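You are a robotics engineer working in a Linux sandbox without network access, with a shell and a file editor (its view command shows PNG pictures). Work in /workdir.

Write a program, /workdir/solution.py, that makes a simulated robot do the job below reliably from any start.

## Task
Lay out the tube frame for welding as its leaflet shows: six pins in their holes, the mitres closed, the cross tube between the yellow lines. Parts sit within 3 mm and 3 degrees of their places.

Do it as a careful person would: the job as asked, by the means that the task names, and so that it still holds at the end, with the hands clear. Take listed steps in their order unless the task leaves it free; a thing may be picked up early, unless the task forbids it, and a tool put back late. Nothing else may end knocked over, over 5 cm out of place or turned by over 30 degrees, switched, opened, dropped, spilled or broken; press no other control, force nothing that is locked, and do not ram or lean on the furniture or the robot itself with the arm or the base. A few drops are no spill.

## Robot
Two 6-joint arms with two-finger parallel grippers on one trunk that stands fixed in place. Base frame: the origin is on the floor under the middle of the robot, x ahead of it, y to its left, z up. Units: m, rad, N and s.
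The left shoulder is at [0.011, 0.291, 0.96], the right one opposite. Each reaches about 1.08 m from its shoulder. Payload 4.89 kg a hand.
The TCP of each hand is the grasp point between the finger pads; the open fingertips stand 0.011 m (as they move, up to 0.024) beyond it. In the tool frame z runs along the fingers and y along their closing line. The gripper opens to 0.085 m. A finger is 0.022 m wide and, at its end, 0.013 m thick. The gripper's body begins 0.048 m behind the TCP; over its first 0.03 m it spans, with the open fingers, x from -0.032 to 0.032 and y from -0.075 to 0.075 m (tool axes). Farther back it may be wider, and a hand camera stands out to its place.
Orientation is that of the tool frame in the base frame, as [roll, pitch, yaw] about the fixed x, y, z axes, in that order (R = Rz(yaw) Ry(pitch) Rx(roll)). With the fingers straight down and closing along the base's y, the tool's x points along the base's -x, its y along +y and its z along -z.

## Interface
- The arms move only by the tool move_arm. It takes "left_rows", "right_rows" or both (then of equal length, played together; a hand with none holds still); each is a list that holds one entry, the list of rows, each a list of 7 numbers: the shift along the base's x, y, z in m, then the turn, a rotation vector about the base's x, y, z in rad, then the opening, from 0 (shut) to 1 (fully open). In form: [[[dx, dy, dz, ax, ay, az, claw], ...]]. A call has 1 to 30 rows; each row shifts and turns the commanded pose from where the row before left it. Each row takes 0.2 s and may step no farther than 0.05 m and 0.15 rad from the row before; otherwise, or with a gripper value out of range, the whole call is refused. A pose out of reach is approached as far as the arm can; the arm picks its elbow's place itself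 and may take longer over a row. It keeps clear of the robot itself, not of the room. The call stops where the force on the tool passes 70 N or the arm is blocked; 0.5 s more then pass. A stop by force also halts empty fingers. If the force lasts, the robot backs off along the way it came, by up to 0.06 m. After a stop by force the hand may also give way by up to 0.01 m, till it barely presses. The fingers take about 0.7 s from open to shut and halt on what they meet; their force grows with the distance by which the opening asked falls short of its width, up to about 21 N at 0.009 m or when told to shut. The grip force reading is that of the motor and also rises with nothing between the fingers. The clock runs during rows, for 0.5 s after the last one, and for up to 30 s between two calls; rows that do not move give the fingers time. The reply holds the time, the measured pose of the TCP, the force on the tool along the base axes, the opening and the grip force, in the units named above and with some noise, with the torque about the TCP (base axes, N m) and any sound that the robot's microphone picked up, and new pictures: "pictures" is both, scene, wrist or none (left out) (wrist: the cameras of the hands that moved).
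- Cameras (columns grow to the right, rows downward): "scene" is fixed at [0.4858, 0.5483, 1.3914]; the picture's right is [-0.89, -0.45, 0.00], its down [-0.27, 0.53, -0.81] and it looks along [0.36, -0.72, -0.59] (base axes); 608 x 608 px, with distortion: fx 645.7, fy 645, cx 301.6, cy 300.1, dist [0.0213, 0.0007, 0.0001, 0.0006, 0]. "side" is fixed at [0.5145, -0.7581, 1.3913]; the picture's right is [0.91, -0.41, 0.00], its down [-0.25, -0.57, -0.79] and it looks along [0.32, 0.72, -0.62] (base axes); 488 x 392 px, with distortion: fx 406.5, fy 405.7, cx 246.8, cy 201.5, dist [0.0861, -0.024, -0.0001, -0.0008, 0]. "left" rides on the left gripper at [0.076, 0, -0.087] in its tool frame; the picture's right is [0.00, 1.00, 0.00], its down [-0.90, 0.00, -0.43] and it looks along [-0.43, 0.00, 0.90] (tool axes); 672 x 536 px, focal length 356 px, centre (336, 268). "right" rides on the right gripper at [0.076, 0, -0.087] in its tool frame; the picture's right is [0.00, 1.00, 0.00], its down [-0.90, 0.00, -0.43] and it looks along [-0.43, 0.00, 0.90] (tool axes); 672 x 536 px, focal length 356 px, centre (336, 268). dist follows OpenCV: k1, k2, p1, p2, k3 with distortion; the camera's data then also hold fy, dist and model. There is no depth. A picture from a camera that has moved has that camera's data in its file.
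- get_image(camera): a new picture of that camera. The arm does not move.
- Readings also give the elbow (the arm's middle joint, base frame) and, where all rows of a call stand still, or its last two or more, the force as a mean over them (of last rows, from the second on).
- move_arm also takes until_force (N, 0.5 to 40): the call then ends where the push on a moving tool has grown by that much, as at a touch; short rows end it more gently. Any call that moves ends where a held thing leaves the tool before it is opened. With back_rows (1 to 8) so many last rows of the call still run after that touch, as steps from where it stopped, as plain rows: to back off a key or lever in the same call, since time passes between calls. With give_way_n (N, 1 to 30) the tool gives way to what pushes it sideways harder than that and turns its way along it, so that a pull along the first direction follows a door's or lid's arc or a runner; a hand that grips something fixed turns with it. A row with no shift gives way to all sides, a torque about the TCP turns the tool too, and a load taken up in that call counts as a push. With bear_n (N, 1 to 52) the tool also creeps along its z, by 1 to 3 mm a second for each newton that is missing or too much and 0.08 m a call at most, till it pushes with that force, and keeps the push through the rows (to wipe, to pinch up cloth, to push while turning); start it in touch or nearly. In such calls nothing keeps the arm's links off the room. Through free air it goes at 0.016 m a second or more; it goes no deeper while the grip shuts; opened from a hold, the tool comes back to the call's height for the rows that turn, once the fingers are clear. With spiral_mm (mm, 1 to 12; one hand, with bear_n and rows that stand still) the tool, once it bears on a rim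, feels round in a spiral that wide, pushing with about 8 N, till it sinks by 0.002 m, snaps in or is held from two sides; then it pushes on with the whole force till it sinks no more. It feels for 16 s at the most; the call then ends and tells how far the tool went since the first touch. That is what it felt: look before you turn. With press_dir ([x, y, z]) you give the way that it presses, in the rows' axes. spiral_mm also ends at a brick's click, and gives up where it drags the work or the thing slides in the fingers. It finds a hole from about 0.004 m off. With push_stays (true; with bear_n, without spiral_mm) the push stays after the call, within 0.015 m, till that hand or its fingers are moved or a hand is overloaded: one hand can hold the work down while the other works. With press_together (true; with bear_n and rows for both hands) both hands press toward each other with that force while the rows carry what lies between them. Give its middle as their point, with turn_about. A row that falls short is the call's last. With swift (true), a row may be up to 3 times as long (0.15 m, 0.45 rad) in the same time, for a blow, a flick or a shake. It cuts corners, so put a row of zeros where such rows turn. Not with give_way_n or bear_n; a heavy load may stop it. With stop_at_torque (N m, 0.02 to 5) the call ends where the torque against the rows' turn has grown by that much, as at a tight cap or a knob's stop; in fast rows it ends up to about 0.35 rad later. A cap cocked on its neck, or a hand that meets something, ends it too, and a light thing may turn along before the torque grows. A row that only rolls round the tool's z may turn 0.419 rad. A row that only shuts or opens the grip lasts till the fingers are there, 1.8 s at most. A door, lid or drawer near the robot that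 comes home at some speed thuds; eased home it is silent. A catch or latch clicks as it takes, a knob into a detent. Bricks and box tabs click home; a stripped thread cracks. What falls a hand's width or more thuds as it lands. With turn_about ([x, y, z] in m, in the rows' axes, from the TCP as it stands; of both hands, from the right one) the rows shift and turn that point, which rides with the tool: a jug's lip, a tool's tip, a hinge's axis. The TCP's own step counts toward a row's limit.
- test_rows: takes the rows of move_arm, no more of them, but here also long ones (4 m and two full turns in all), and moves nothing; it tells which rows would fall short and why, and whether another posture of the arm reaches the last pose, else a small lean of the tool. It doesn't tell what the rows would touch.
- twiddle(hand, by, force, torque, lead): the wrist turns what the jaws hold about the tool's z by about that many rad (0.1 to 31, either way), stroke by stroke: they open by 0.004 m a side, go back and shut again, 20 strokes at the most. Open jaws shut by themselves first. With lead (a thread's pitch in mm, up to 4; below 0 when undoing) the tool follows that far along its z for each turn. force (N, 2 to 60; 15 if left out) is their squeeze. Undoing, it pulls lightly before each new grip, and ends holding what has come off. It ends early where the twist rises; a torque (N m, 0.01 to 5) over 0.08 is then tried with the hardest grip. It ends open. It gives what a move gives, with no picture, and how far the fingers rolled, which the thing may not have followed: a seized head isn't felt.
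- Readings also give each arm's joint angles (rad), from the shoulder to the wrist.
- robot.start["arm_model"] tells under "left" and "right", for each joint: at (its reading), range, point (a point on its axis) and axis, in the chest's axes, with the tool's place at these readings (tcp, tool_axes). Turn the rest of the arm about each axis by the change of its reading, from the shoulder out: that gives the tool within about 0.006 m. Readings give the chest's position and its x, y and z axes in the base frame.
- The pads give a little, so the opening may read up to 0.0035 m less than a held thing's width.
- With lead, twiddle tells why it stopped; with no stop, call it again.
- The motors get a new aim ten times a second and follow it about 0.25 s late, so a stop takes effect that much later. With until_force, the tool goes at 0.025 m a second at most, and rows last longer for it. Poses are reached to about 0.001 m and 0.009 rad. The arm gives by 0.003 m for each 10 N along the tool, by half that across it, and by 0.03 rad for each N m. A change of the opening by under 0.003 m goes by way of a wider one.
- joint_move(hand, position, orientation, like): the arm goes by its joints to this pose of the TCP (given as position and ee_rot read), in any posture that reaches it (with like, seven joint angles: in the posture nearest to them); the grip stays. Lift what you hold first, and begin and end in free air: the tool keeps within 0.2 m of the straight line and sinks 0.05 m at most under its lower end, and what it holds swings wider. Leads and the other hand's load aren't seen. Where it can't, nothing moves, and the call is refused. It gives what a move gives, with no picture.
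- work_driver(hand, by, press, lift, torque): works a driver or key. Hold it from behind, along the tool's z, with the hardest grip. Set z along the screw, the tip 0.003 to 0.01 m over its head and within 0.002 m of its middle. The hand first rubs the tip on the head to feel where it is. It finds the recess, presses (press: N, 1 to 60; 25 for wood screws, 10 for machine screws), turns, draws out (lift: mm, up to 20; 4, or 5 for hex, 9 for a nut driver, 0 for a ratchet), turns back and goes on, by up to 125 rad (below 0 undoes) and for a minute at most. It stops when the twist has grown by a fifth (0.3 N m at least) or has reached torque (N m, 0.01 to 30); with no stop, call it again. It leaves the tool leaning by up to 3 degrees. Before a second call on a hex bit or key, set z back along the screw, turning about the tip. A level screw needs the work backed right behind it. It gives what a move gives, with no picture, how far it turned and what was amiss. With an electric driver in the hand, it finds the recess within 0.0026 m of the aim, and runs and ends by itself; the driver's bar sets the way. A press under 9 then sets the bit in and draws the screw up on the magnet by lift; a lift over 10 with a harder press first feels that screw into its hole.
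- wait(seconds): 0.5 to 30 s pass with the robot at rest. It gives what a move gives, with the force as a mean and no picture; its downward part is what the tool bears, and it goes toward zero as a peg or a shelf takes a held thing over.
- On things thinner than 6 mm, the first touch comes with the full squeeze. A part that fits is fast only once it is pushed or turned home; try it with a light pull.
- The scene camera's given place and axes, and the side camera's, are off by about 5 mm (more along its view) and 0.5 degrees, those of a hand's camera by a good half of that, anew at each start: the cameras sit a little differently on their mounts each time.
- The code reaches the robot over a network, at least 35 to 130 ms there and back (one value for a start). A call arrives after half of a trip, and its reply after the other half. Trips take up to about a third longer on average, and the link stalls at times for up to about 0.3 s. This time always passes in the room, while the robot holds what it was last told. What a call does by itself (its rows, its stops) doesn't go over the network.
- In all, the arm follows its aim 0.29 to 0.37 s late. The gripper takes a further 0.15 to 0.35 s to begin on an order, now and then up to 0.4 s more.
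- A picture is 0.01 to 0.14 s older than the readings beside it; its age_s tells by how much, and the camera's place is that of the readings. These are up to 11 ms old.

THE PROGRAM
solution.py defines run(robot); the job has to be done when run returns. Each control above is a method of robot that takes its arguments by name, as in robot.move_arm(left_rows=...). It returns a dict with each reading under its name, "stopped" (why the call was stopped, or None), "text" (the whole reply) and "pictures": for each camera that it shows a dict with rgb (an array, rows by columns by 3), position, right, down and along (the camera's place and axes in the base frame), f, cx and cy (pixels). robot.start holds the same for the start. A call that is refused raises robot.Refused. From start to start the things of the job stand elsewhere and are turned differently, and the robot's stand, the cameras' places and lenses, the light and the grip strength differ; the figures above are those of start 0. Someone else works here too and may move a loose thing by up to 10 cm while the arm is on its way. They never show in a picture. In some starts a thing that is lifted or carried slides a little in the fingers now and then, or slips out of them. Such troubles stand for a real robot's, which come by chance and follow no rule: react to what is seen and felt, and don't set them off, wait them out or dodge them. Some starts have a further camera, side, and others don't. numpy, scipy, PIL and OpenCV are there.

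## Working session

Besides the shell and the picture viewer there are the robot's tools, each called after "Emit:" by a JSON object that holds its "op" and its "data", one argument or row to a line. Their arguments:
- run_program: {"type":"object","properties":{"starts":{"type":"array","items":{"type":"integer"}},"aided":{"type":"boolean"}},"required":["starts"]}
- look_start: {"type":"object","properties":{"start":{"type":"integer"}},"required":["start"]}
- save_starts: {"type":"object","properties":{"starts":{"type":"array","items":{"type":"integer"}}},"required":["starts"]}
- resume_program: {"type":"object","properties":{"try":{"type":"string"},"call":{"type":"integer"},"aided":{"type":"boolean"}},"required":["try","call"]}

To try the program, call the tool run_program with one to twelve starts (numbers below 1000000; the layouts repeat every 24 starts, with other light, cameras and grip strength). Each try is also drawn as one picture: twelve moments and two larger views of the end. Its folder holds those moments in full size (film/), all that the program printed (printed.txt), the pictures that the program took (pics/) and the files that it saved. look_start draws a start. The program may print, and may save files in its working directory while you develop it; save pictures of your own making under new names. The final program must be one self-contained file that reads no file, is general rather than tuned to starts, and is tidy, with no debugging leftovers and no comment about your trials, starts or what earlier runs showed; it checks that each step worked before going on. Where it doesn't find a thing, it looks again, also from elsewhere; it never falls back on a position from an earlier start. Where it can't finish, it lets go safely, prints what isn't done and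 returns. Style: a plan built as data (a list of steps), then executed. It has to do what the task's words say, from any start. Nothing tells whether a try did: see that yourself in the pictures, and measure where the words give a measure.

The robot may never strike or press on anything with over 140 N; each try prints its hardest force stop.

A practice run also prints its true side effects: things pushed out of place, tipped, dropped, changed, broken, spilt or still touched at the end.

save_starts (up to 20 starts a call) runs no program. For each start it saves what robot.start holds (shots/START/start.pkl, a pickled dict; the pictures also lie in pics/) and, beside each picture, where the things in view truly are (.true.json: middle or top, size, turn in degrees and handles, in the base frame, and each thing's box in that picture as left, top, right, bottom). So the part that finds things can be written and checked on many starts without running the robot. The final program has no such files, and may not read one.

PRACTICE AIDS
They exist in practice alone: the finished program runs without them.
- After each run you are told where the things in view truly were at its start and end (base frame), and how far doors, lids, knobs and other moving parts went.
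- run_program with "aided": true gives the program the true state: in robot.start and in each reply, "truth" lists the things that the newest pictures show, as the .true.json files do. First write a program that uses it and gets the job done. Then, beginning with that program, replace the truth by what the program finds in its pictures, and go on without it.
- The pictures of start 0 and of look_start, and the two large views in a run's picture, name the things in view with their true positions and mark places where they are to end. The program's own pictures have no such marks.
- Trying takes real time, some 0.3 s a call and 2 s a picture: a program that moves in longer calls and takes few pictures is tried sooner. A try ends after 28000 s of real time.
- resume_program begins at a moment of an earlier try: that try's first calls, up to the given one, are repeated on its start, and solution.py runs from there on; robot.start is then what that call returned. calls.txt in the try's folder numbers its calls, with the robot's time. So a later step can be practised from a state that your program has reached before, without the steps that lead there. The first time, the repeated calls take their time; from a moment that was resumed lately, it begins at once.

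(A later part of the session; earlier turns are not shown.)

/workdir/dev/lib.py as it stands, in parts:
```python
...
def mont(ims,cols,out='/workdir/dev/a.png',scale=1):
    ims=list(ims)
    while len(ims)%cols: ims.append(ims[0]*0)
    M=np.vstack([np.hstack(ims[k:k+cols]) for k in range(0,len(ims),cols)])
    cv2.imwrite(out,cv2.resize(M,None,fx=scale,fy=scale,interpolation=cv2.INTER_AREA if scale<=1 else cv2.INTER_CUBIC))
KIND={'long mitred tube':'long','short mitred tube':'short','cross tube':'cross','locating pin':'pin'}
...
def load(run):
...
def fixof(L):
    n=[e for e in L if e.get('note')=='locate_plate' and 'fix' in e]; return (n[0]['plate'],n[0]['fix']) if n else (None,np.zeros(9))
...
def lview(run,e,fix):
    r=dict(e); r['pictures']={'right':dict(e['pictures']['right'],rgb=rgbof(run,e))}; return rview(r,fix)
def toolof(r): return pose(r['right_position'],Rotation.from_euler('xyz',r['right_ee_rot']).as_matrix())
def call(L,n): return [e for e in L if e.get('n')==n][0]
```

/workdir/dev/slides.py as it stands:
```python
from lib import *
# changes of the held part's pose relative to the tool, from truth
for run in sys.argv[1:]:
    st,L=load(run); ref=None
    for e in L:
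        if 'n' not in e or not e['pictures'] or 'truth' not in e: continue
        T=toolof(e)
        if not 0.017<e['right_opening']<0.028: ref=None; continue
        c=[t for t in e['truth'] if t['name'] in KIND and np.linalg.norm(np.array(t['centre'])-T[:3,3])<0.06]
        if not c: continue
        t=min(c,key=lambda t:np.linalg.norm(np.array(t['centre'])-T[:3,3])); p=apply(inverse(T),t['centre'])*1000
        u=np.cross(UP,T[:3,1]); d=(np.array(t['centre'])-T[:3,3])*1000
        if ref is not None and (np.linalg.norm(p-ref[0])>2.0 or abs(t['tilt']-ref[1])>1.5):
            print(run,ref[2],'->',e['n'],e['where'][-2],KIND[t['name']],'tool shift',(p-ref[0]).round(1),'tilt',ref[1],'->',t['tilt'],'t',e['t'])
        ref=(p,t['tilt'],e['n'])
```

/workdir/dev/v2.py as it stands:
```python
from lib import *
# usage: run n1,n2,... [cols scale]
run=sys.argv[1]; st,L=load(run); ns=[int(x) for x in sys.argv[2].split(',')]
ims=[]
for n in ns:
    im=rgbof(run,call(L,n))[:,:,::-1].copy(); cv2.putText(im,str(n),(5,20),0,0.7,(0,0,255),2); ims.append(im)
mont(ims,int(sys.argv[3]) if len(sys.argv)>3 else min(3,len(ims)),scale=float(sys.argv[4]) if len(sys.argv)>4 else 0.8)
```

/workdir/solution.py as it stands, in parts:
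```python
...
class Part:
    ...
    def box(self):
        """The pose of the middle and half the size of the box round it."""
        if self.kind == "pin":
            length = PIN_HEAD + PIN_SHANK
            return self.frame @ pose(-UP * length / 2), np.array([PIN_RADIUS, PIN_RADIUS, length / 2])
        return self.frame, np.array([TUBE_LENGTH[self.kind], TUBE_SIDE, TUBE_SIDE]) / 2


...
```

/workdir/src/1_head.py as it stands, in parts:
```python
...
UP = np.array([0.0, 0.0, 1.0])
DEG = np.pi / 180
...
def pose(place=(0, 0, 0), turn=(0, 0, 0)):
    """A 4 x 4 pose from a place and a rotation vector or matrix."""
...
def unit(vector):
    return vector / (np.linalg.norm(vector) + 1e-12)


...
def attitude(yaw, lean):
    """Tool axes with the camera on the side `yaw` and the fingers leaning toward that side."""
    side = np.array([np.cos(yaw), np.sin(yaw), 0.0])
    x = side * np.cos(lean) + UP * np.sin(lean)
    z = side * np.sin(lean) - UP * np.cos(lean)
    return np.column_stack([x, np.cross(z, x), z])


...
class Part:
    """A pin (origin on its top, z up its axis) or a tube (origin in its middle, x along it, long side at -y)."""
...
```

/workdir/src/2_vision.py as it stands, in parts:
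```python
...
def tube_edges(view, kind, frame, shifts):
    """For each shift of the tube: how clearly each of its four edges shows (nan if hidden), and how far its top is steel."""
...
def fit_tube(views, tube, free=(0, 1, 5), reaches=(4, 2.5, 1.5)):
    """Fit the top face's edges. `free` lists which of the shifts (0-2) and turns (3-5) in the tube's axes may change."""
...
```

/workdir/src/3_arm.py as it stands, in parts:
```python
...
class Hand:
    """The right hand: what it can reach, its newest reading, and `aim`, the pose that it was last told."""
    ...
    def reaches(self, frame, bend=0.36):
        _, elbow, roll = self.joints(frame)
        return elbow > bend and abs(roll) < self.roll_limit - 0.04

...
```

View /workdir/dev/a.png

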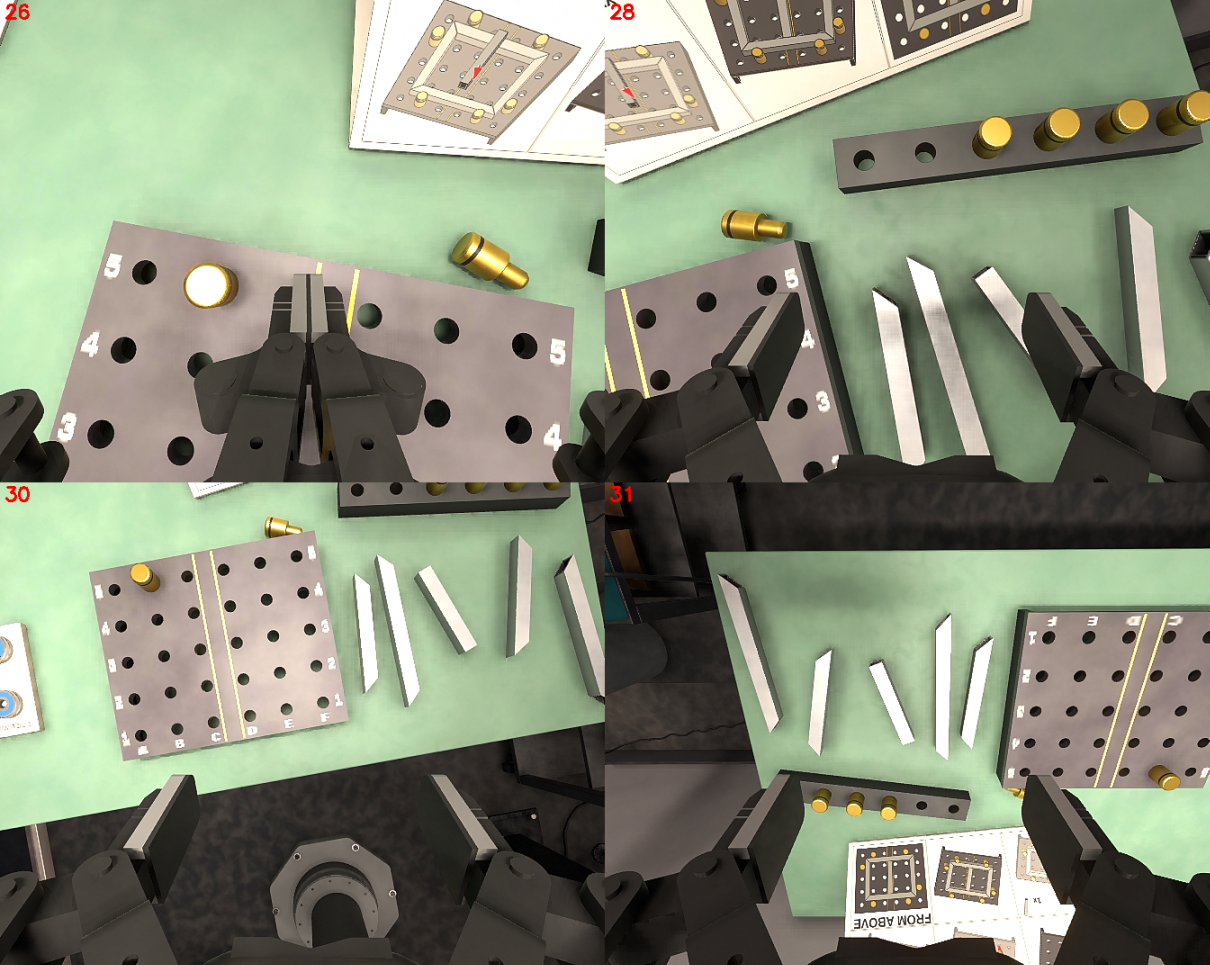

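```bash
cd /workdir/dev && cat > t14.py <<'E'
from lib import *
for run in sys.argv[1:]:
    st,L=load(run); prev=None
    for e in L:
        if 'n' not in e or 'right_position' not in e: continue
        if e['stopped'] and 'feel_to' in e['where'][-1] and 'put' in e['where'][-2] and e['right_opening']<0.022:
            T=toolof(e); ax=unit(np.cross(UP,T[:3,1]))
            F=np.array(e.get('right_mean force',e['right_wrist_force']))-np.array(prev.get('right_mean force',prev['right_wrist_force'])); Q=np.array(e['right_ft_torque'])-np.array(prev['right_ft_torque'])
            c=[t for t in e.get('truth',[]) if t['name'] in KIND and np.linalg.norm(np.array(t['centre'])-T[:3,3])<0.04]
            print(run,e['n'],'z',round(T[2,3]*1000,1),'F',F.round(1),'Q',Q.round(2),'about y',round(Q@T[:3,1],3),[(KIND[t['name']],t['centre'],t['tilt']) for t in c], e['stopped'][-70:] if e['n']==86 else '')
        prev=e
E
python3 t14.py 010_start3 010_start5 010_start7 010_start1; python3 - <<'E'
from lib import *
st,L=load('010_start7')
print(call(L,134)['text'][-700:])
import collections
Q=np.array([e['right_ft_torque'] for e in L if 'n' in e and 'right_position' in e and e['right_opening']>0.03 and not e['stopped']]); print(Q.mean(0),Q.std(0))
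Q=np.array([e['right_wrist_force'] for e in L if 'n' in e and 'right_position' in e and e['right_opening']>0.03 and not e['stopped']]); print(Q.mean(0),Q.std(0))
Q=np.array([e['right_mean force'] for e in L if 'n' in e and 'right_mean force' in e and e['right_opening']>0.03 and not e['stopped']]); print(Q.mean(0),Q.std(0))
print(call(L,133).keys())
E
```

```text
010_start3 94 z 809.4 F [ 1.  -0.2  1.1] Q [ 0.05  0.01 -0.01] about y 0.05 [('long', [0.863, 0.083, 0.792], 0)] 
010_start3 113 z 814.0 F [0.3 0.1 0.2] Q [ 0.09  0.01 -0.02] about y 0.09 [('long', [0.71, 0.086, 0.792], 0)] 
010_start3 131 z 810.6 F [1.1 0.2 5.6] Q [-0.04 -0.18 -0.01] about y 0.18 [('short', [0.785, 0.187, 0.792], 0)] 
010_start3 148 z 809.8 F [-0.7 -0.2  1.6] Q [ 0.02 -0.12  0.01] about y 0.12 [('short', [0.785, -0.017, 0.792], 0)] 
010_start3 165 z 811.0 F [ 1.  -0.1  6. ] Q [ 0.01 -0.13  0.  ] about y 0.13 [('cross', [0.785, 0.088, 0.792], 0)] 
010_start5 79 z 810.6 F [ 1.2 -0.2  8.9] Q [ 0.21 -0.07  0.04] about y 0.21 [('long', [0.86, 0.083, 0.792], 0)] 
010_start5 90 z 809.0 F [-0.4 -0.5  4.2] Q [0.   0.03 0.02] about y -0.0 [('long', [0.713, 0.084, 0.792], 0)] 
010_start5 108 z 834.1 F [-0.6 -0.4  0.6] Q [-0.05 -0.02 -0.02] about y 0.02 [('short', [0.785, 0.186, 0.813], 2)] 
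010_start5 111 z 812.7 F [-0.4  0.4  2.7] Q [ 0.    0.04 -0.02] about y -0.04 [('short', [0.785, 0.187, 0.792], 0)] 
010_start5 125 z 830.7 F [ 0.2 -0.1 -0.5] Q [ 0.   -0.04 -0.01] about y 0.04 [('short', [0.786, -0.015, 0.811], 2)] 
010_start5 128 z 831.4 F [-0.   0.6 -0.5] Q [-0.01  0.06  0.02] about y -0.06 [('short', [0.784, -0.016, 0.812], 1)] 
010_start5 131 z 830.0 F [ 0.2 -0.6  0.5] Q [-0.01  0.01  0.04] about y -0.01 [('short', [0.785, -0.016, 0.811], 4)] 
010_start5 134 z 829.8 F [-0.4 -0.2 -0.1] Q [ 0.   -0.02 -0.01] about y 0.02 [('short', [0.784, -0.015, 0.812], 3)] 
010_start5 137 z 829.3 F [-0.5 -0.2 -0.4] Q [ 0.   -0.02  0.01] about y 0.02 [('short', [0.785, -0.016, 0.812], 3)] 
010_start5 153 z 834.9 F [-0.4 -1.  -1. ] Q [0.03 0.01 0.01] about y -0.01 [('cross', [0.785, 0.088, 0.815], 2)] 
010_start5 156 z 834.5 F [-0.1  0.2  0.1] Q [-0.01  0.03  0.  ] about y -0.03 [('cross', [0.785, 0.086, 0.815], 1)] 
010_start5 159 z 832.1 F [ 0.5 -0.1 -0.2] Q [ 0.02 -0.01 -0.01] about y 0.01 [('cross', [0.785, 0.085, 0.813], 1)] 
010_start5 162 z 813.0 F [-0.6  0.8  0.1] Q [ 0.01  0.01 -0.01] about y -0.01 [('cross', [0.787, 0.084, 0.795], 1)] 
010_start7 86 z 815.5 F [-0.9  0.9 -0.2] Q [ 0.02  0.02 -0.02] about y 0.02 [('long', [0.861, 0.034, 0.792], 0)] ommanded pose now lies on the row's line, as far along as the tool got
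010_start7 98 z 810.9 F [ 0.5 -0.5  1. ] Q [0.07 0.   0.02] about y 0.07 [('long', [0.713, 0.032, 0.792], 0)] 
010_start7 116 z 812.9 F [ 0.4 -0.8 -0.9] Q [-0.01  0.05 -0.05] about y -0.05 [('short', [0.784, 0.137, 0.795], 1)] 
010_start7 134 z 831.1 F [0.  0.1 0.1] Q [ 0.    0.03 -0.05] about y -0.03 [('short', [0.787, -0.065, 0.815], 1)] 
010_start7 137 z 827.8 F [ 0.6 -0.1 -0.5] Q [-0.03 -0.03 -0.04] about y 0.03 [('short', [0.786, -0.066, 0.811], 1)] 
010_start7 140 z 829.1 F [-1.   0.2 -0.1] Q [-0.01 -0.01  0.01] about y 0.01 [('short', [0.787, -0.065, 0.813], 1)] 
010_start7 143 z 829.5 F [-0.4 -0.2 -0.3] Q [-0.01  0.01  0.01] about y -0.01 [('short', [0.785, -0.065, 0.814], 1)] 
010_start7 146 z 826.9 F [-0.9 -0.4  0.9] Q [ 0.03 -0.01  0.04] about y 0.01 [('short', [0.786, -0.066, 0.812], 1)] 
010_start7 158 z 830.3 F [-0.6 -0.7  0.1] Q [0.   0.01 0.02] about y -0.01 [('cross', [0.785, 0.034, 0.812], 1)] 
010_start7 161 z 811.0 F [ 0.1 -0.5  0.4] Q [0.04 0.02 0.01] about y -0.02 [('cross', [0.786, 0.035, 0.793], 1)] 
010_start1 81 z 811.2 F [0.9 0.9 0.4] Q [ 0.07 -0.04 -0.01] about y 0.07 [('long', [0.862, -0.015, 0.792], 0)] 
010_start1 91 z 809.0 F [ 0.9 -0.   0.1] Q [0.03 0.01 0.04] about y 0.03 [('long', [0.711, -0.014, 0.792], 0)] 
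010_start1 109 z 809.8 F [ 0.2 -0.7  1.3] Q [ 0.02 -0.22 -0.04] about y 0.22 [('short', [0.786, 0.086, 0.792], 0)] 
010_start1 121 z 810.1 F [-0.2  0.   6.8] Q [ 0.04 -0.12  0.01] about y 0.12 [('short', [0.785, -0.117, 0.792], 0)] 
010_start1 139 z 812.4 F [ 0.2 -0.5 -0.2] Q [0. 0. 0.] about y 0.0 [('cross', [0.785, -0.016, 0.793], 0)] 
1.974, 1.6, 1.571, -0.463]
left_elbow: [-0.0755, 0.3461, 1.3536]
right_position: [0.7863, -0.0651, 0.8311]
right_ee_rot: [-3.14, -0.447, 0.0]
right_wrist_force: [0.3, 0.2, -1.4]
right_ft_torque: [0.0, 0.01, -0.02]
right_opening: 0.0201
right_finger_force: 37.8
right_joint angles: [0.33, 0.806, 0.0, 1.443, 2.676, 1.71, -2.843]
right_elbow: [0.3469, -0.3128, 1.2507]
right joints allow a turn about the tool's z of: [5.76, -0.175]
chest position: [0.0001, -0.0, 0.96]
chest axes: [[1.0, 0.0, -0.0001], [0.0, 1.0, 0.0], [0.0001, 0.0, 1.0]]
stopped in row 1 (right hand): the force on the tool changed by as much as was asked; the commanded pose now lies on the row's line, as far along as the tool got
[ 0.0007 -0.0009  0.0016] [0.0202 0.0183 0.0157]
[-0.0286  0.07    0.0429] [0.4847 0.4291 0.4377]
[ 0.021  -0.0826 -0.0212] [0.2754 0.2885 0.3   ]
dict_keys(['stopped', 'text', 't', 'right_position', 'right_ee_rot', 'right_wrist_force', 'right_mean force', 'right_ft_torque', 'right_opening', 'right_finger_force', 'right_joint angles', 'right_elbow', "right joints allow a turn about the tool's z of", 'truth', 'pictures', 'n', 'name', 'args', 'where', 'aim'])
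```

```bash
cd /workdir/dev && python3 slides.py runs/008_start* runs/009_start0 runs/010_start* 2>&1 | cut -c1-200; cd ..; python3 dev/slides.py $(ls -d runs/008_* runs/009_* runs/010_*) 2>&1 | tail -0; cd dev; python3 slides.py 008_start0 008_start9 008_start15 009_start0 010_start{1,2,3,4,5,6,7,8} | cut -c1-200
```

```text
Traceback (most recent call last):
  File "/workdir/dev/slides.py", line 4, in <module>
    st,L=load(run); ref=None
         ~~~~^^^^^
  File "/workdir/dev/lib.py", line 22, in load
    L=pickle.load(open(f'/workdir/{run}/log.pkl','rb'))
                  ~~~~^^^^^^^^^^^^^^^^^^^^^^^^^^^^^^^^
FileNotFoundError: [Errno 2] No such file or directory: '/workdir/runs/008_start*/log.pkl'
008_start9 146 -> 152 put:792 cross tool shift [ 0.4  0.4 -0.3] tilt 0 -> 2 t 448.9
008_start15 121 -> 123 put:785 long tool shift [0.1 0.7 0.5] tilt 0 -> 11 t 351.1
008_start15 123 -> 129 put:792 long tool shift [ 0.7 -0.8  0.1] tilt 11 -> 0 t 361.1
010_start3 109 -> 111 put:784 long tool shift [-0.6 -0.5  4.6] tilt 0 -> 22 t 327.3
010_start3 111 -> 113 put:790 long tool shift [-0.   0.5 -0.1] tilt 22 -> 0 t 332.5
010_start4 105 -> 107 put:790 short tool shift [-0.2 -0.5 -0.1] tilt 0 -> 2 t 311.4
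010_start4 108 -> 110 put:790 short tool shift [-0.1  0.9 -0.6] tilt 2 -> 0 t 316.6
010_start5 104 -> 106 put:784 short tool shift [-0.4 -1.   2.9] tilt 0 -> 1 t 275.2
010_start5 109 -> 111 put:790 short tool shift [-0.4 -0.4 -0.7] tilt 2 -> 0 t 283.3
010_start5 123 -> 125 put:790 short tool shift [ 0.  -0.3 -0.4] tilt 0 -> 2 t 317.5
010_start5 129 -> 131 put:790 short tool shift [-0.1  0.1 -0.1] tilt 1 -> 4 t 325.5
010_start5 151 -> 153 put:790 cross tool shift [-0.2 -0.8  0.2] tilt 0 -> 2 t 369.9
010_start6 122 -> 124 put:790 short tool shift [ 0.5  0.2 -1.4] tilt 1 -> 4 t 329.6
010_start6 131 -> 133 put:790 short tool shift [-0.1 -0.6  0.1] tilt 3 -> 0 t 342.9
010_start8 117 -> 118 put:784 short tool shift [-0.1  0.4  1.9] tilt 0 -> 2 t 489.8
010_start8 118 -> 120 put:790 short tool shift [-1.  -0.4  1.3] tilt 2 -> 8 t 493.7
010_start8 121 -> 123 put:790 short tool shift [ 0.6 -0.4  0.3] tilt 7 -> 0 t 498.5
010_start8 156 -> 158 put:790 cross tool shift [-0.1 -0.3 -0. ] tilt 0 -> 9 t 582.2
010_start8 165 -> 167 put:790 cross tool shift [ 0.2 -0.1 -0.2] tilt 8 -> 0 t 595.9
```

```bash
cd /workdir/dev && python3 log.py 010_start3 106 116 | cut -c1-220; python3 log.py 010_start5 102 108 | cut -c1-220;  python3 log.py 010_start8 114 123 | cut -c1-220; python3 v2.py 010_start3 108,109,111,113 2 0.8
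```

```text
106 310s g/pick/travel [731.0 -124.9 805.2] y4 F[0.3 0.0 0.0] o31.7 PIC
   # refit  -> long[728.9 -123.5 749.4]h-175.8/t0.0(0.89)  
107 312s g/pick/feel_to [729.4 -126.1 769.3] y4 F[0.1 0.1 -0.2] o31.7
108 315s g/pick/set_jaws [729.4 -126.1 769.4] y4 F[-0.0 0.2 0.3] o20.1 PIC <long [-0 0 -19] y-176 t0>
   # in_hand  -> long[-11.4 -0.0 16.4]h-179.6/t147.0(0.86)  
109 316s g/pick/travel [729.4 -125.7 876.9] y4 F[-0.4 0.0 -2.1] o20.1 PIC <long [-0 -0 -19] y-176 t0>
   # pick  -> long[-11.4 -0.0 16.4]h-179.6/t147.0(0.86)  
110 323s g/put/travel [715.8 25.8 876.4] y171 F[0.1 0.6 -2.9] o20.1
111 327s g/put/travel [711.3 84.5 856.1] y90 F[0.2 0.6 -1.0] o20.1 PIC <long [-0 1 -23] y-89 t22>
   # in_hand  -> long[-11.3 0.1 20.9]h179.8/t168.3(0.85)  
112 330s g/put/travel [711.1 91.7 854.5] y90 F[-0.0 -0.3 -2.2] o20.1
113 332s g/put/feel_to [709.8 93.0 814.0] y90 F[0.3 -0.2 -2.0] o20.1 STOP stopped in row 2 : touch; the  PIC <long [0 -7 -22] y-90 t0>
   # in_hand  -> long[-11.7 0.0 20.6]h-180.0/t168.3(0.89)  
114 334s lay/g/put [708.4 93.6 813.8] y90 F[2.0 -0.1 -1.0] o20.1
115 336s lay/g/put [708.3 93.7 813.8] y90 F[3.7 -0.8 -1.0] o20.1
116 337s lay/g/put [708.3 93.8 813.9] y90 F[3.6 -0.3 -0.7] o20.1
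102 264s g/pick/feel_to [800.0 -316.9 768.7] y-176 F[0.0 -0.3 0.3] o32.4
103 266s g/pick/set_jaws [799.9 -316.8 768.8] y-176 F[-0.3 0.1 0.4] o20.0 PIC <short [-1 -0 -19] y4 t0>
   # in_hand  -> short[-6.3 -0.3 18.0]h-179.8/t156.0(0.82)  
104 268s g/pick/travel [796.5 -316.3 877.8] y-176 F[-0.1 0.2 -0.5] o20.0 PIC <short [-1 0 -19] y4 t0>
   # pick  -> short[-6.3 -0.3 18.0]h-179.8/t156.0(0.82)  
105 274s g/put/travel [783.6 186.5 851.6] y0 F[-0.9 0.8 -1.5] o20.0
106 275s g/put/travel [783.6 186.4 851.6] y0 F[0.5 0.1 -2.1] o20.0 PIC <short [2 1 -22] y-180 t1>
   # in_hand  -> short[-6.8 -0.0 22.4]h179.8/t156.2(0.70)  
107 277s g/put/travel [783.4 187.4 851.7] y-0 F[0.1 -0.0 -1.8] o20.0
108 278s g/put/feel_to [783.2 186.2 834.1] y-0 F[-0.6 -0.4 -1.2] o20.0 STOP stopped in row 1 : touch; the  PIC <short [2 -0 -21] y180 t2>
114 479s g/pick/travel [786.9 -344.6 802.9] y-13 F[0.4 -0.1 -0.2] o31.6 PIC
   # refit  -> short[786.1 -346.3 749.8]h167.7/t0.0(0.87)  
115 481s g/pick/feel_to [788.2 -344.1 768.5] y-13 F[0.3 0.1 0.1] o31.6
116 484s g/pick/set_jaws [788.2 -344.1 768.7] y-12 F[0.3 0.1 0.0] o19.8 PIC <short [-2 0 -19] y168 t0>
   # in_hand  -> short[-9.3 0.1 16.6]h179.7/t156.0(0.86)  
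117 485s g/pick/travel [787.4 -343.6 875.7] y-12 F[-0.1 -0.2 -1.3] o19.8 PIC <short [-2 1 -19] y168 t0>
   # pick  -> short[-9.3 0.1 16.6]h179.7/t156.0(0.86)  
118 490s g/put/travel [789.8 182.2 853.5] y-0 F[0.2 0.0 -1.9] o19.8 PIC <short [-2 -0 -21] y180 t2>
   # in_hand  -> short[-9.3 0.1 19.2]h179.6/t155.4(0.68)  
119 491s g/put/travel [788.4 184.6 852.9] y-0 F[-0.1 0.1 -1.6] o19.8
120 494s g/put/feel_to [788.7 183.8 825.1] y-0 F[0.2 0.0 -0.4] o19.8 STOP stopped in row 1 : touch; the  PIC <short [-2 0 -22] y179 t8>
121 495s g/put/travel [788.1 184.1 829.6] y-0 F[-0.4 -0.1 -1.5] o19.8 PIC <short [-2 -0 -22] y179 t7>
   # in_hand  -> short[-10.1 -0.1 19.5]h-179.9/t161.6(0.75)  
122 497s g/put/travel [789.7 185.4 829.8] y0 F[0.0 0.3 -1.6] o19.8
123 498s g/put/feel_to [789.7 184.7 813.4] y-0 F[-0.4 -0.4 4.9] o19.8 STOP stopped in row 3 : touch; the  PIC <short [-4 0 -21] y180 t0>
   # in_hand  -> short[-8.8 0.0 19.8]h180.0/t161.5(0.91)  
```

View /workdir/dev/a.png

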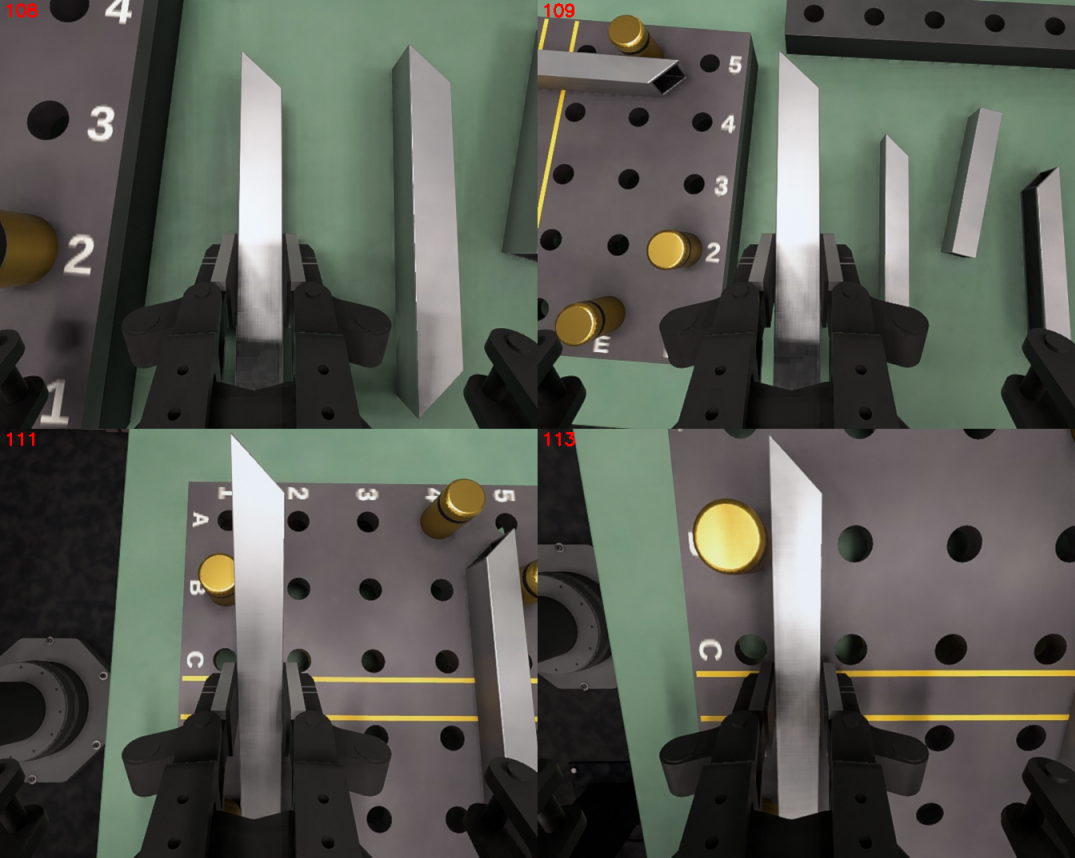

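```bash
cd /workdir/dev
cat > t15.py <<'E'
from lib import *
class R: start=pickle.load(open('/workdir/shots/0/start.pkl','rb'))
h=Hand(R)
print(R.start['arm_model']['right']['range'])
for name,p in [('shortA+',(0.786,0.185)),('shortA0',(0.786,0.135)),('cross+',(0.786,0.085)),('shortF',(0.786,-0.015)),('long5+',(0.8625,0.085)),('bench',(0.80,-0.3)),('bench2',(0.85,-0.42)),('behind',(0.94,-0.03)),('behind2',(0.96,0.15))]:
    out=[]
    for z in (0.76,0.81,0.877):
        for yaw in (0,90,180,270):
            ok=[l for l in range(-60,61,2) if h.reaches(pose((*p,z),attitude(yaw*DEG,l*DEG)))]
            out.append(f'{min(ok)}..{max(ok)}' if ok else '-')
        out.append('|')
    print(name,*out)
E
python3 t15.py; python3 - <<'E'
import glob,json,numpy as np
for s in range(0,24):
    for f in glob.glob(f'/workdir/shots/{s}/pics/*scene.true.json'):
        T=json.load(open(f)); T=T if isinstance(T,list) else T.get('things',T)
        print(s,[ (t['name'][:5],t['centre'][:2],round(t['yaw'])) for t in T if t['name'] in('leaflet','black pin block')], 'tube x',min(t['centre'][0] for t in T if 'tube' in t['name']),max(t['centre'][0] for t in T if 'tube' in t['name']),'y',min(t['centre'][1] for t in T if 'tube' in t['name']),max(t['centre'][1] for t in T if 'tube' in t['name']))
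E
```

```text
[[-2.96706, 2.96706], [-1.65806, 1.95477], [0.0, 0.0], [0.03491, 2.86234], [-1.15192, 4.76475], [-2.96706, 2.96706], [-3.05433, 3.05433]]
shortA+ 12..60 14..60 -60..-12 -60..-14 | 12..60 14..60 -60..-12 -60..-14 | 16..60 18..60 -60..-16 -60..-18 |
shortA0 2..60 2..60 -60..-2 -60..-2 | 2..60 4..60 -60..-2 -60..-4 | 6..60 6..60 -60..-6 -60..-6 |
cross+ -6..60 -10..60 -60..6 -60..10 | -6..60 -8..60 -60..6 -60..8 | -2..60 -4..60 -60..2 -60..4 |
shortF -20..60 -34..60 -60..20 -60..34 | -18..60 -32..60 -60..18 -60..32 | -16..60 -28..60 -60..16 -60..28 |
long5+ 12..60 18..60 -60..-12 -60..-18 | 12..60 20..60 -60..-12 -60..-20 | 14..60 24..60 -60..-14 -60..-24 |
bench - -60..60 -60..36 -60..60 | - -60..60 -60..34 -60..60 | - -60..60 -60..32 -60..60 |
bench2 -26..56 -60..60 -60..26 -60..60 | -26..56 -60..60 -60..26 -60..60 | -22..56 -60..60 -60..22 -60..60 |
behind 14..60 38..60 -60..-14 -60..-38 | 16..60 38..60 -60..-16 -60..-38 | 18..60 44..60 -60..-18 -60..-44 |
behind2 - - - - | - - - - | - - - - |
0 [] tube x 0.718 0.843 y -0.422 -0.157
1 [] tube x 0.708 0.77 y -0.516 -0.223
2 [] tube x 0.714 0.752 y -0.41 -0.149
3 [] tube x 0.729 0.813 y -0.379 -0.123
4 [] tube x 0.679 0.81 y -0.437 -0.145
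5 [] tube x 0.72 0.799 y -0.399 -0.151
6 [] tube x 0.72 0.781 y -0.372 -0.129
7 [] tube x 0.724 0.775 y -0.433 -0.169
8 [('black', [0.951, -0.274], -98)] tube x 0.72 0.786 y -0.427 -0.12
9 [] tube x 0.711 0.774 y -0.399 -0.101
10 [] tube x 0.732 0.794 y -0.4 -0.171
11 [] tube x 0.716 0.759 y -0.453 -0.189
12 [] tube x 0.716 0.792 y -0.51 -0.256
13 [] tube x 0.735 0.778 y -0.386 -0.125
14 [] tube x 0.691 0.785 y -0.428 -0.138
15 [] tube x 0.715 0.808 y -0.388 -0.12
16 [] tube x 0.717 0.762 y -0.393 -0.142
17 [('black', [0.95, -0.265], -79)] tube x 0.747 0.771 y -0.371 -0.139
18 [] tube x 0.729 0.801 y -0.429 -0.174
19 [] tube x 0.727 0.787 y -0.414 -0.163
20 [] tube x 0.752 0.796 y -0.393 -0.135
21 [] tube x 0.692 0.824 y -0.419 -0.118
22 [] tube x 0.728 0.794 y -0.476 -0.183
23 [] tube x 0.712 0.766 y -0.494 -0.237
```

```bash
cd /workdir/dev && cat > t16.py <<'E'
from lib import *
ims=[]
for run in sys.argv[1:]:
    st,L=load(run); plate,fix=fixof(L)
    es=[e for e in L if e.get('pictures') and ('put' in e['where'][-2] and e['right_opening']>0.03 and e['right_opening']<0.035)]+[[e for e in L if e.get('pictures')][-1]]
    for e in es[2:]:
        v=lview(run,e,fix); out=[]; parts=[]
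        for t in e['truth']:
            if t['name'] in KIND and 'tube' in t['name'] and t['centre'][2]>0.78 and (e is es[-1] or np.linalg.norm(np.array(t['centre'])-v.tool[:3,3])[None]<0.1):
                p=Part(KIND[t['name']],pose(t['centre'],UP*t['yaw']*DEG)); f=fit_tube([v],p); ed,steel=tube_edges(v,f.kind,f.frame,np.zeros((1,3))); parts.append(f)
                print(run,e['n'],f.kind,((f.place-p.place)*1000).round(1),'edges',ed[0].round(2),'steel',steel.round(2),round(f.score,2))
    ims.append(v.rgb[:,:,::-1].astype('u1'))
mont(ims,2,scale=0.9)
E
python3 t16.py 010_start1 010_start2 010_start4 010_start6
```

```text
010_start1 111 short [-0.4 -0.4  0. ] edges [0.9  0.86 0.9  0.83] steel [1.] 0.85
010_start1 130 short [ 0.9 -0.5  0. ] edges [0.88 0.91 0.87 0.88] steel [0.99] 0.87
010_start1 146 cross [-0.4  0.3  0. ] edges [0.87 0.76 0.87 0.76] steel [0.99] 0.78
010_start1 147 long [-0.4 -0.7  0. ] edges [0.89 0.92 0.7   nan] steel [0.96] 0.73
010_start1 147 short [-0.1 -0.3  0. ] edges [0.89 0.78 0.92 0.92] steel [0.99] 0.82
010_start1 147 short [ 1.6 -0.7  0. ] edges [0.9   nan 0.9  0.69] steel [1.] 0.76
010_start1 147 long [-0.2 -0.2  0. ] edges [0.89 0.75 0.85 0.86] steel [1.] 0.79
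010_start1 147 cross [0.5 0.2 0. ] edges [0.86 0.72 0.86 0.92] steel [1.] 0.78
010_start2 122 short [ 0.3 -0.3  0. ] edges [0.92 0.87 0.9  0.94] steel [0.99] 0.88
010_start2 136 short [0.1 0.1 0. ] edges [0.91 0.85 0.92 0.89] steel [0.97] 0.84
010_start2 152 cross [-0.2 -0.7  0. ] edges [0.9  0.93 0.89 0.87] steel [1.] 0.88
010_start2 153 long [0.3 0.3 0. ] edges [0.91 0.86 0.75 0.62] steel [1.] 0.7
010_start2 153 short [0.1 0.3 0. ] edges [0.91 0.6  0.92 0.82] steel [0.99] 0.7
010_start2 153 short [ 0.3 -0.3  0. ] edges [0.91  nan 0.89 0.77] steel [1.] 0.81
010_start2 153 long [0.3 0.2 0. ] edges [0.88 0.85 0.72  nan] steel [0.99] 0.76
010_start2 153 cross [ 0.4 -0.5  0. ] edges [0.9  0.92 0.89 0.82] steel [0.99] 0.85
010_start4 113 short [-0.2  0.   0. ] edges [0.93 0.89 0.92 0.82] steel [0.99] 0.85
010_start4 132 short [0.9 0.4 0. ] edges [0.91 0.94 0.92 0.91] steel [0.96] 0.88
010_start4 144 cross [ 0.2 -0.4  0. ] edges [0.92 0.88 0.88 0.94] steel [0.99] 0.88
010_start4 145 long [-0.4 -0.5  0. ] edges [0.92 0.79 0.82 0.91] steel [1.] 0.82
010_start4 145 short [0.4 0.4 0. ] edges [0.92 0.86 0.93 0.89] steel [0.99] 0.87
010_start4 145 short [ 1.  -0.5  0. ] edges [0.92  nan 0.91 0.73] steel [1.] 0.79
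010_start4 145 long [ 0.6 -0.8  0. ] edges [0.91 0.91 0.78  nan] steel [0.99] 0.81
010_start4 145 cross [ 0.3 -0.6  0. ] edges [0.91 0.84 0.87 0.91] steel [1.] 0.86
010_start6 116 short [ 0.6 -0.2  0. ] edges [0.93 0.95 0.92 0.94] steel [1.] 0.92
010_start6 136 short [0.2 0.2 0. ] edges [0.9  0.81 0.92  nan] steel [0.98] 0.83
010_start6 152 cross [-0.3  0.2  0. ] edges [0.93 0.93 0.89 0.94] steel [1.] 0.91
010_start6 153 long [-0.4  1.   0. ] edges [0.92 0.86 0.73 0.63] steel [0.99] 0.7
010_start6 153 short [1.8 0.3 0. ] edges [0.9   nan 0.9  0.83] steel [1.] 0.85
010_start6 153 short [-0.6  1.   0. ] edges [0.91 0.67 0.93 0.54] steel [0.99] 0.64
010_start6 153 long [0.1 0.4 0. ] edges [0.9  0.8  0.77  nan] steel [0.97] 0.78
010_start6 153 cross [-0.7  0.7  0. ] edges [0.93 0.89 0.89 0.9 ] steel [1.] 0.89
```

View /workdir/dev/a.png

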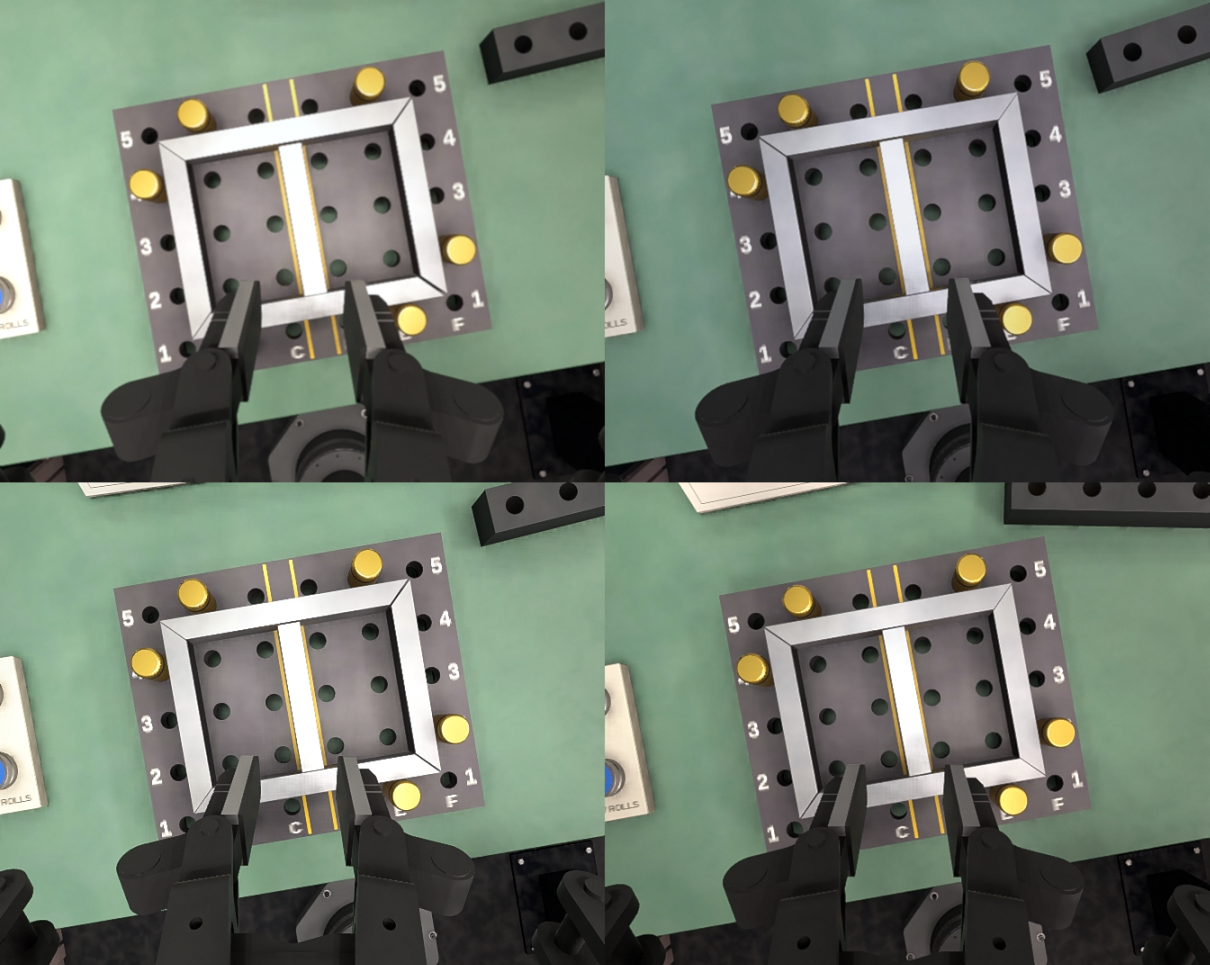

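```bash
cd /workdir && mkdir -p dev/old && cp -r src dev/old/src_v1 && cat > src/1_head.py <<'E'
"""Lay out the tube frame on the fixture plate with the right hand and its camera."""
import functools
import itertools

import cv2
import numpy as np
from scipy import ndimage
from scipy.optimize import least_squares, minimize
from scipy.spatial.transform import Rotation

# The leaflet's steps, in its order: (kind of part, where it goes).
PLAN = [
    ("pin", "B1"), ("pin", "E1"), ("pin", "F2"), ("pin", "A4"), ("pin", "B5"), ("pin", "E5"),
    ("long", "row 5"), ("long", "row 1"), ("short", "column A"), ("short", "column F"),
    ("cross", "yellow lines"),
]

# Middle (x, y) and turn of each tube on the plate, whose x runs from row 1 to 5 and whose y from column F to A.
SLOTS = {
    "row 5": (0.0766, 0.0, 90), "row 1": (-0.0766, 0.0, -90),
    "column A": (0.0, 0.1000, 180), "column F": (0.0, -0.1000, 0),
    "yellow lines": (0.0, 0.0, 0),
}

# Sizes of the fixture and the parts.
PITCH, HOLE_RADIUS = 0.05, 0.008
PLATE_SIZE = np.array([0.26, 0.31, 0.042])
BLOCK_SIZE = np.array([0.32, 0.044, 0.026])
PIN_RADIUS, PIN_HEAD, PIN_SHANK = 0.013, 0.030, 0.022
TUBE_SIDE, TUBE_BEVEL = 0.020, 0.0003
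TUBE_LENGTH = {"long": 0.221, "short": 0.171, "cross": 0.131}
HOLES = {column + str(row + 1): np.array([(row - 2) * PITCH, (2.5 - i) * PITCH, 0.0])
         for i, column in enumerate("ABCDEF") for row in range(5)}

# The hand, in the tool frame: its camera, a line of sight above the fingers, and boxes round what is behind them.
JAW_SPAN, JAW_PLAY, FINGER_TIP, FINGER_WIDTH = 0.085, 0.012, 0.0235, 0.022
CAMERA = np.array([[0, -0.9024, -0.4309, 0.076], [1, 0, 0, 0], [0, -0.4309, 0.9024, -0.087], [0, 0, 0, 1]])
SIGHT = np.array([-0.36, 0.0, 0.93])
HAND_BOXES = [
    ((-0.038, -0.038, -0.170), (0.038, 0.038, -0.090)),
    ((-0.057, -0.018, -0.125), (-0.030, 0.018, -0.083)),
    ((0.060, -0.013, -0.118), (0.098, 0.013, -0.083)),
]

# Places of the hand from which to look for the plate.
LOOKOUTS = [(0.72, 0.03, 1.0), (0.68, -0.2, 1.05), (0.6, 0.15, 1.05), (0.55, 0.0, 1.1)]

# Views of the plate's holes: the point looked at, the camera's offset from it, and the hand's yaw.
CALIBRATION_VIEWS = [
    ((0.0, 0.0, 0), (-0.10, 0.0, 0.20), 180), ((0.0, -0.04, 0), (0.0, -0.015, 0.21), 90),
    ((0.0, 0.03, 0), (0.0, 0.12, 0.20), 90), ((-0.02, -0.03, 0), (0.0, -0.06, 0.21), 270),
    ((0.03, 0.06, 0), (-0.025, 0.0, 0.21), 355), ((0.0, 0.0, 0), (-0.02, 0.0, 0.32), 355),
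    ((-0.06, -0.11, 0), (-0.015, 0.0, 0.21), 355),
]

# Where to search for parts: (x, y) from the plate's middle, and the camera's height.
SEARCH_SPOTS = [
    (0.0, -0.35, 0.42), (0.0, 0.0, 0.30), (0.16, -0.2, 0.30), (0.16, -0.42, 0.30), (-0.08, -0.45, 0.30),
    (-0.10, -0.15, 0.30), (0.2, 0.05, 0.30), (0.0, 0.25, 0.30), (0.0, -0.62, 0.35),
]

# The camera's three offsets from a spot, for each metre of its height.
STANDPOINTS = np.array([(-0.05, 0.35, 1.0), (-0.5, 0.0, 1.0), (-0.05, -0.35, 1.0)])

UP = np.array([0.0, 0.0, 1.0])
DEG = np.pi / 180


class Failed(Exception):
    """Something did not work out."""


# ---------------------------------------------------------------- geometry

def pose(place=(0, 0, 0), turn=(0, 0, 0)):
    """A 4 x 4 pose from a place and a rotation vector or matrix."""
    turn = np.asarray(turn, float)
    out = np.eye(4)
    out[:3, :3] = turn if turn.ndim == 2 else cv2.Rodrigues(turn)[0]
    out[:3, 3] = place
    return out


def inverse(frame):
    return pose(-frame[:3, :3].T @ frame[:3, 3], frame[:3, :3].T)


def apply(frame, points):
    return np.asarray(points) @ frame[:3, :3].T + frame[:3, 3]


def shifted(frame, shift):
    return pose(shift) @ frame


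def turned(frame, turn):
    """A pose turned about its own origin by a rotation vector in base axes."""
    return pose(frame[:3, 3], turn) @ pose(turn=frame[:3, :3])


def unit(vector):
    return vector / (np.linalg.norm(vector) + 1e-12)


def turn_between(start, end):
    """The rotation vector, in base axes, that takes one pose's axes to another's."""
    return Rotation.from_matrix(end[:3, :3] @ start[:3, :3].T).as_rotvec()


def swing_between(start, end):
    """The shortest rotation vector that takes one direction to another."""
    axis = np.cross(start, end)
    return unit(axis) * np.arctan2(np.linalg.norm(axis), np.dot(start, end))


def heading(vector):
    return np.arctan2(vector[1], vector[0])


def attitude(yaw, lean):
    """Tool axes with the camera on the side `yaw` and the fingers leaning toward that side."""
    side = np.array([np.cos(yaw), np.sin(yaw), 0.0])
    x = side * np.cos(lean) + UP * np.sin(lean)
    z = side * np.sin(lean) - UP * np.cos(lean)
    return np.column_stack([x, np.cross(z, x), z])


def ring(count):
    angles = np.arange(count) * 2 * np.pi / count
    return np.column_stack([np.cos(angles), np.sin(angles), np.zeros(count)])


def level_grid(low, high, level, step):
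    xs, ys = np.arange(low[0], high[0], step), np.arange(low[1], high[1], step)
    return np.stack(np.broadcast_arrays(xs[:, None], ys[None, :], level), -1)


def gripper_boxes(opening):
    """The gripper as boxes (low corner, high corner) in the tool frame."""
    half = opening / 2
    tip = 0.024 - 0.013 * (opening / JAW_SPAN) ** 2.5
    one_side = [
        ((-0.011, half, tip - 0.041), (0.011, half + 0.013, tip)),
        ((-0.014, half + 0.002, tip - 0.058), (0.014, half + 0.033, tip - 0.041)),
        ((-0.020, min(half, 0.010) + 0.3 * max(half - 0.010, 0), -0.070), (0.020, half + 0.016, tip - 0.036)),
        ((-0.015, 0.045, -0.095), (0.015, 0.075, tip - 0.059)),
    ]
    other_side = [((lo[0], -hi[1], lo[2]), (hi[0], -lo[1], hi[2])) for lo, hi in one_side]
    palm = ((-0.018, -0.030, -0.090), (0.018, 0.030, -0.048))
    return np.array(one_side + other_side + [palm])


def box_points(box, counts=(2, 2, 2)):
    axes = [np.linspace(lo, hi, n) for lo, hi, n in zip(box[0], box[1], counts)]
    return np.stack(np.meshgrid(*axes), -1).reshape(-1, 3)


@functools.lru_cache(maxsize=None)
def hand_points(opening):
    """Points all over the hand, its camera and the wrist, in the tool frame."""
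    boxes = np.vstack([gripper_boxes(opening), HAND_BOXES])
    return np.vstack([box_points(box, np.clip(np.ceil((box[1] - box[0]) / 0.008), 3, 8).astype(int)) for box in boxes])


def clearance(points, boxes):
    """How far the points stay from the boxes, each given as (pose of its middle, half its size)."""
    gaps = [np.inf]
    for frame, half in boxes:
        outside = np.abs(apply(inverse(frame), points)) - half
        gaps.append((np.linalg.norm(outside.clip(0), axis=1) + outside.max(1).clip(None, 0)).min())
    return min(gaps)


class Part:
    """A pin (origin on its top, z up its axis) or a tube (origin in its middle, x along it, long side at -y)."""

    def __init__(self, kind, frame, score=0.0):
        self.kind, self.frame, self.score = kind, frame, score

    def at(self, frame):
        return Part(self.kind, frame, self.score)

    @property
    def place(self):
        return self.frame[:3, 3]

    @property
    def width(self):
        return 2 * PIN_RADIUS if self.kind == "pin" else TUBE_SIDE

    @property
    def level(self):
        """Whether its z points straight up."""
        return self.frame[2, 2] > 0.99999

    @property
    def roll(self):
        """The quarter turns about a tube's length that bring its z to the face that lies uppermost."""
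        return 0 if self.kind == "pin" else round(np.arctan2(-self.frame[2, 1], self.frame[2, 2]) / (90 * DEG))

    @property
    def boxes(self):
        """The boxes round it, each as (pose of its middle, half its size)."""
        if self.kind != "pin":
            return [(self.frame, np.array([TUBE_LENGTH[self.kind], TUBE_SIDE, TUBE_SIDE]) / 2)]
        return [(self.frame @ pose(-UP * (top + length / 2)), np.array([radius, radius, length / 2]))
                for top, length, radius in ((0, PIN_HEAD, PIN_RADIUS), (PIN_HEAD, PIN_SHANK, HOLE_RADIUS))]

    @property
    def corners(self):
        """Points whose hull is the part."""
        if self.kind == "pin":
            rims = ((PIN_RADIUS, 0.001), (PIN_RADIUS, PIN_HEAD), (HOLE_RADIUS, PIN_HEAD + PIN_SHANK - 0.001))
            return apply(self.frame, np.vstack([ring(16) * radius - UP * depth for radius, depth in rims]))
        points = box_points(np.outer([-1, 1], self.boxes[0][1]))
        if self.kind != "cross":
            points[:, 0] -= np.sign(points[:, 0]) * (points[:, 1] + TUBE_SIDE / 2)
        return apply(self.frame, points)

    @property
    def core(self):
        """Points along the part's middle line, well inside it."""
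        steps = np.linspace(-0.4, 0.4, 17)[:, None]
        if self.kind == "pin":
            return apply(self.frame, (steps - 0.5) * UP * PIN_HEAD)
        return apply(self.frame, steps * [TUBE_LENGTH[self.kind], 0, 0])

    def overlaps(self, other):
        return clearance(self.core, other.boxes) < 0.004


def rolled(quarters):
    """Quarter turns about x."""
    return pose(turn=(quarters * 90 * DEG, 0, 0))

E
python3 - <<'E'
import pickle,numpy as np
s=pickle.load(open('/workdir/shots/0/start.pkl','rb')); m=s['arm_model']['right']
np.set_printoptions(precision=4,suppress=True); print(np.array(m['point']),np.array(m['axis']),m['tcp'])
E
grep -h -o "stopped[^\n]*" runs/*/printed.txt | sort | uniq -c | head; cd dev; python3 - <<'E'
import pickle,glob,collections,re
c=collections.Counter()
for f in glob.glob('/workdir/runs/*/log.pkl'):
    try: L=pickle.load(open(f,'rb'))
    except Exception as ex: continue
    for e in L[1:]:
        if isinstance(e,tuple): e=e[1]
        if isinstance(e,dict) and 'text' in e:
            for l in e['text'].split('\n'):
                if not re.match(r'(t:|left|right|chest|truth|pictures)',l): c[re.sub(r'[\d.]+','#',l)[:230]]+=1
for k,v in c.most_common(14): print(v,k)
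E
```

```text
[[ 0.06   -0.42    0.    ]
 [ 0.0554 -0.2821  0.    ]
 [ 0.0554 -0.2821  0.    ]
 [ 0.0056 -0.4148  0.4215]
 [ 0.3945 -0.4019  0.3745]
 [ 0.3903 -0.275   0.3745]
 [ 0.4903 -0.2716  0.2745]] [[ 0.      0.      1.    ]
 [-0.0332  0.9994  0.    ]
 [ 0.      0.      0.    ]
 [-0.0332  0.9994  0.    ]
 [ 0.0332 -0.9994  0.    ]
 [-0.9994 -0.0332 -0.0003]
 [ 0.0002  0.0005 -1.    ]] [0.4903, -0.2715, 0.1324]
      2 stopped i
      4 stopped', 'text', 'take
      1 stopped': No
124 stopped in row # (right hand): the force on the tool changed by as much as was asked; the commanded pose now lies on the row's line, as far along as the tool got
4 taken
2 stopped in row # (right hand): the held thing left the tool; the commanded pose is now the measured one
```

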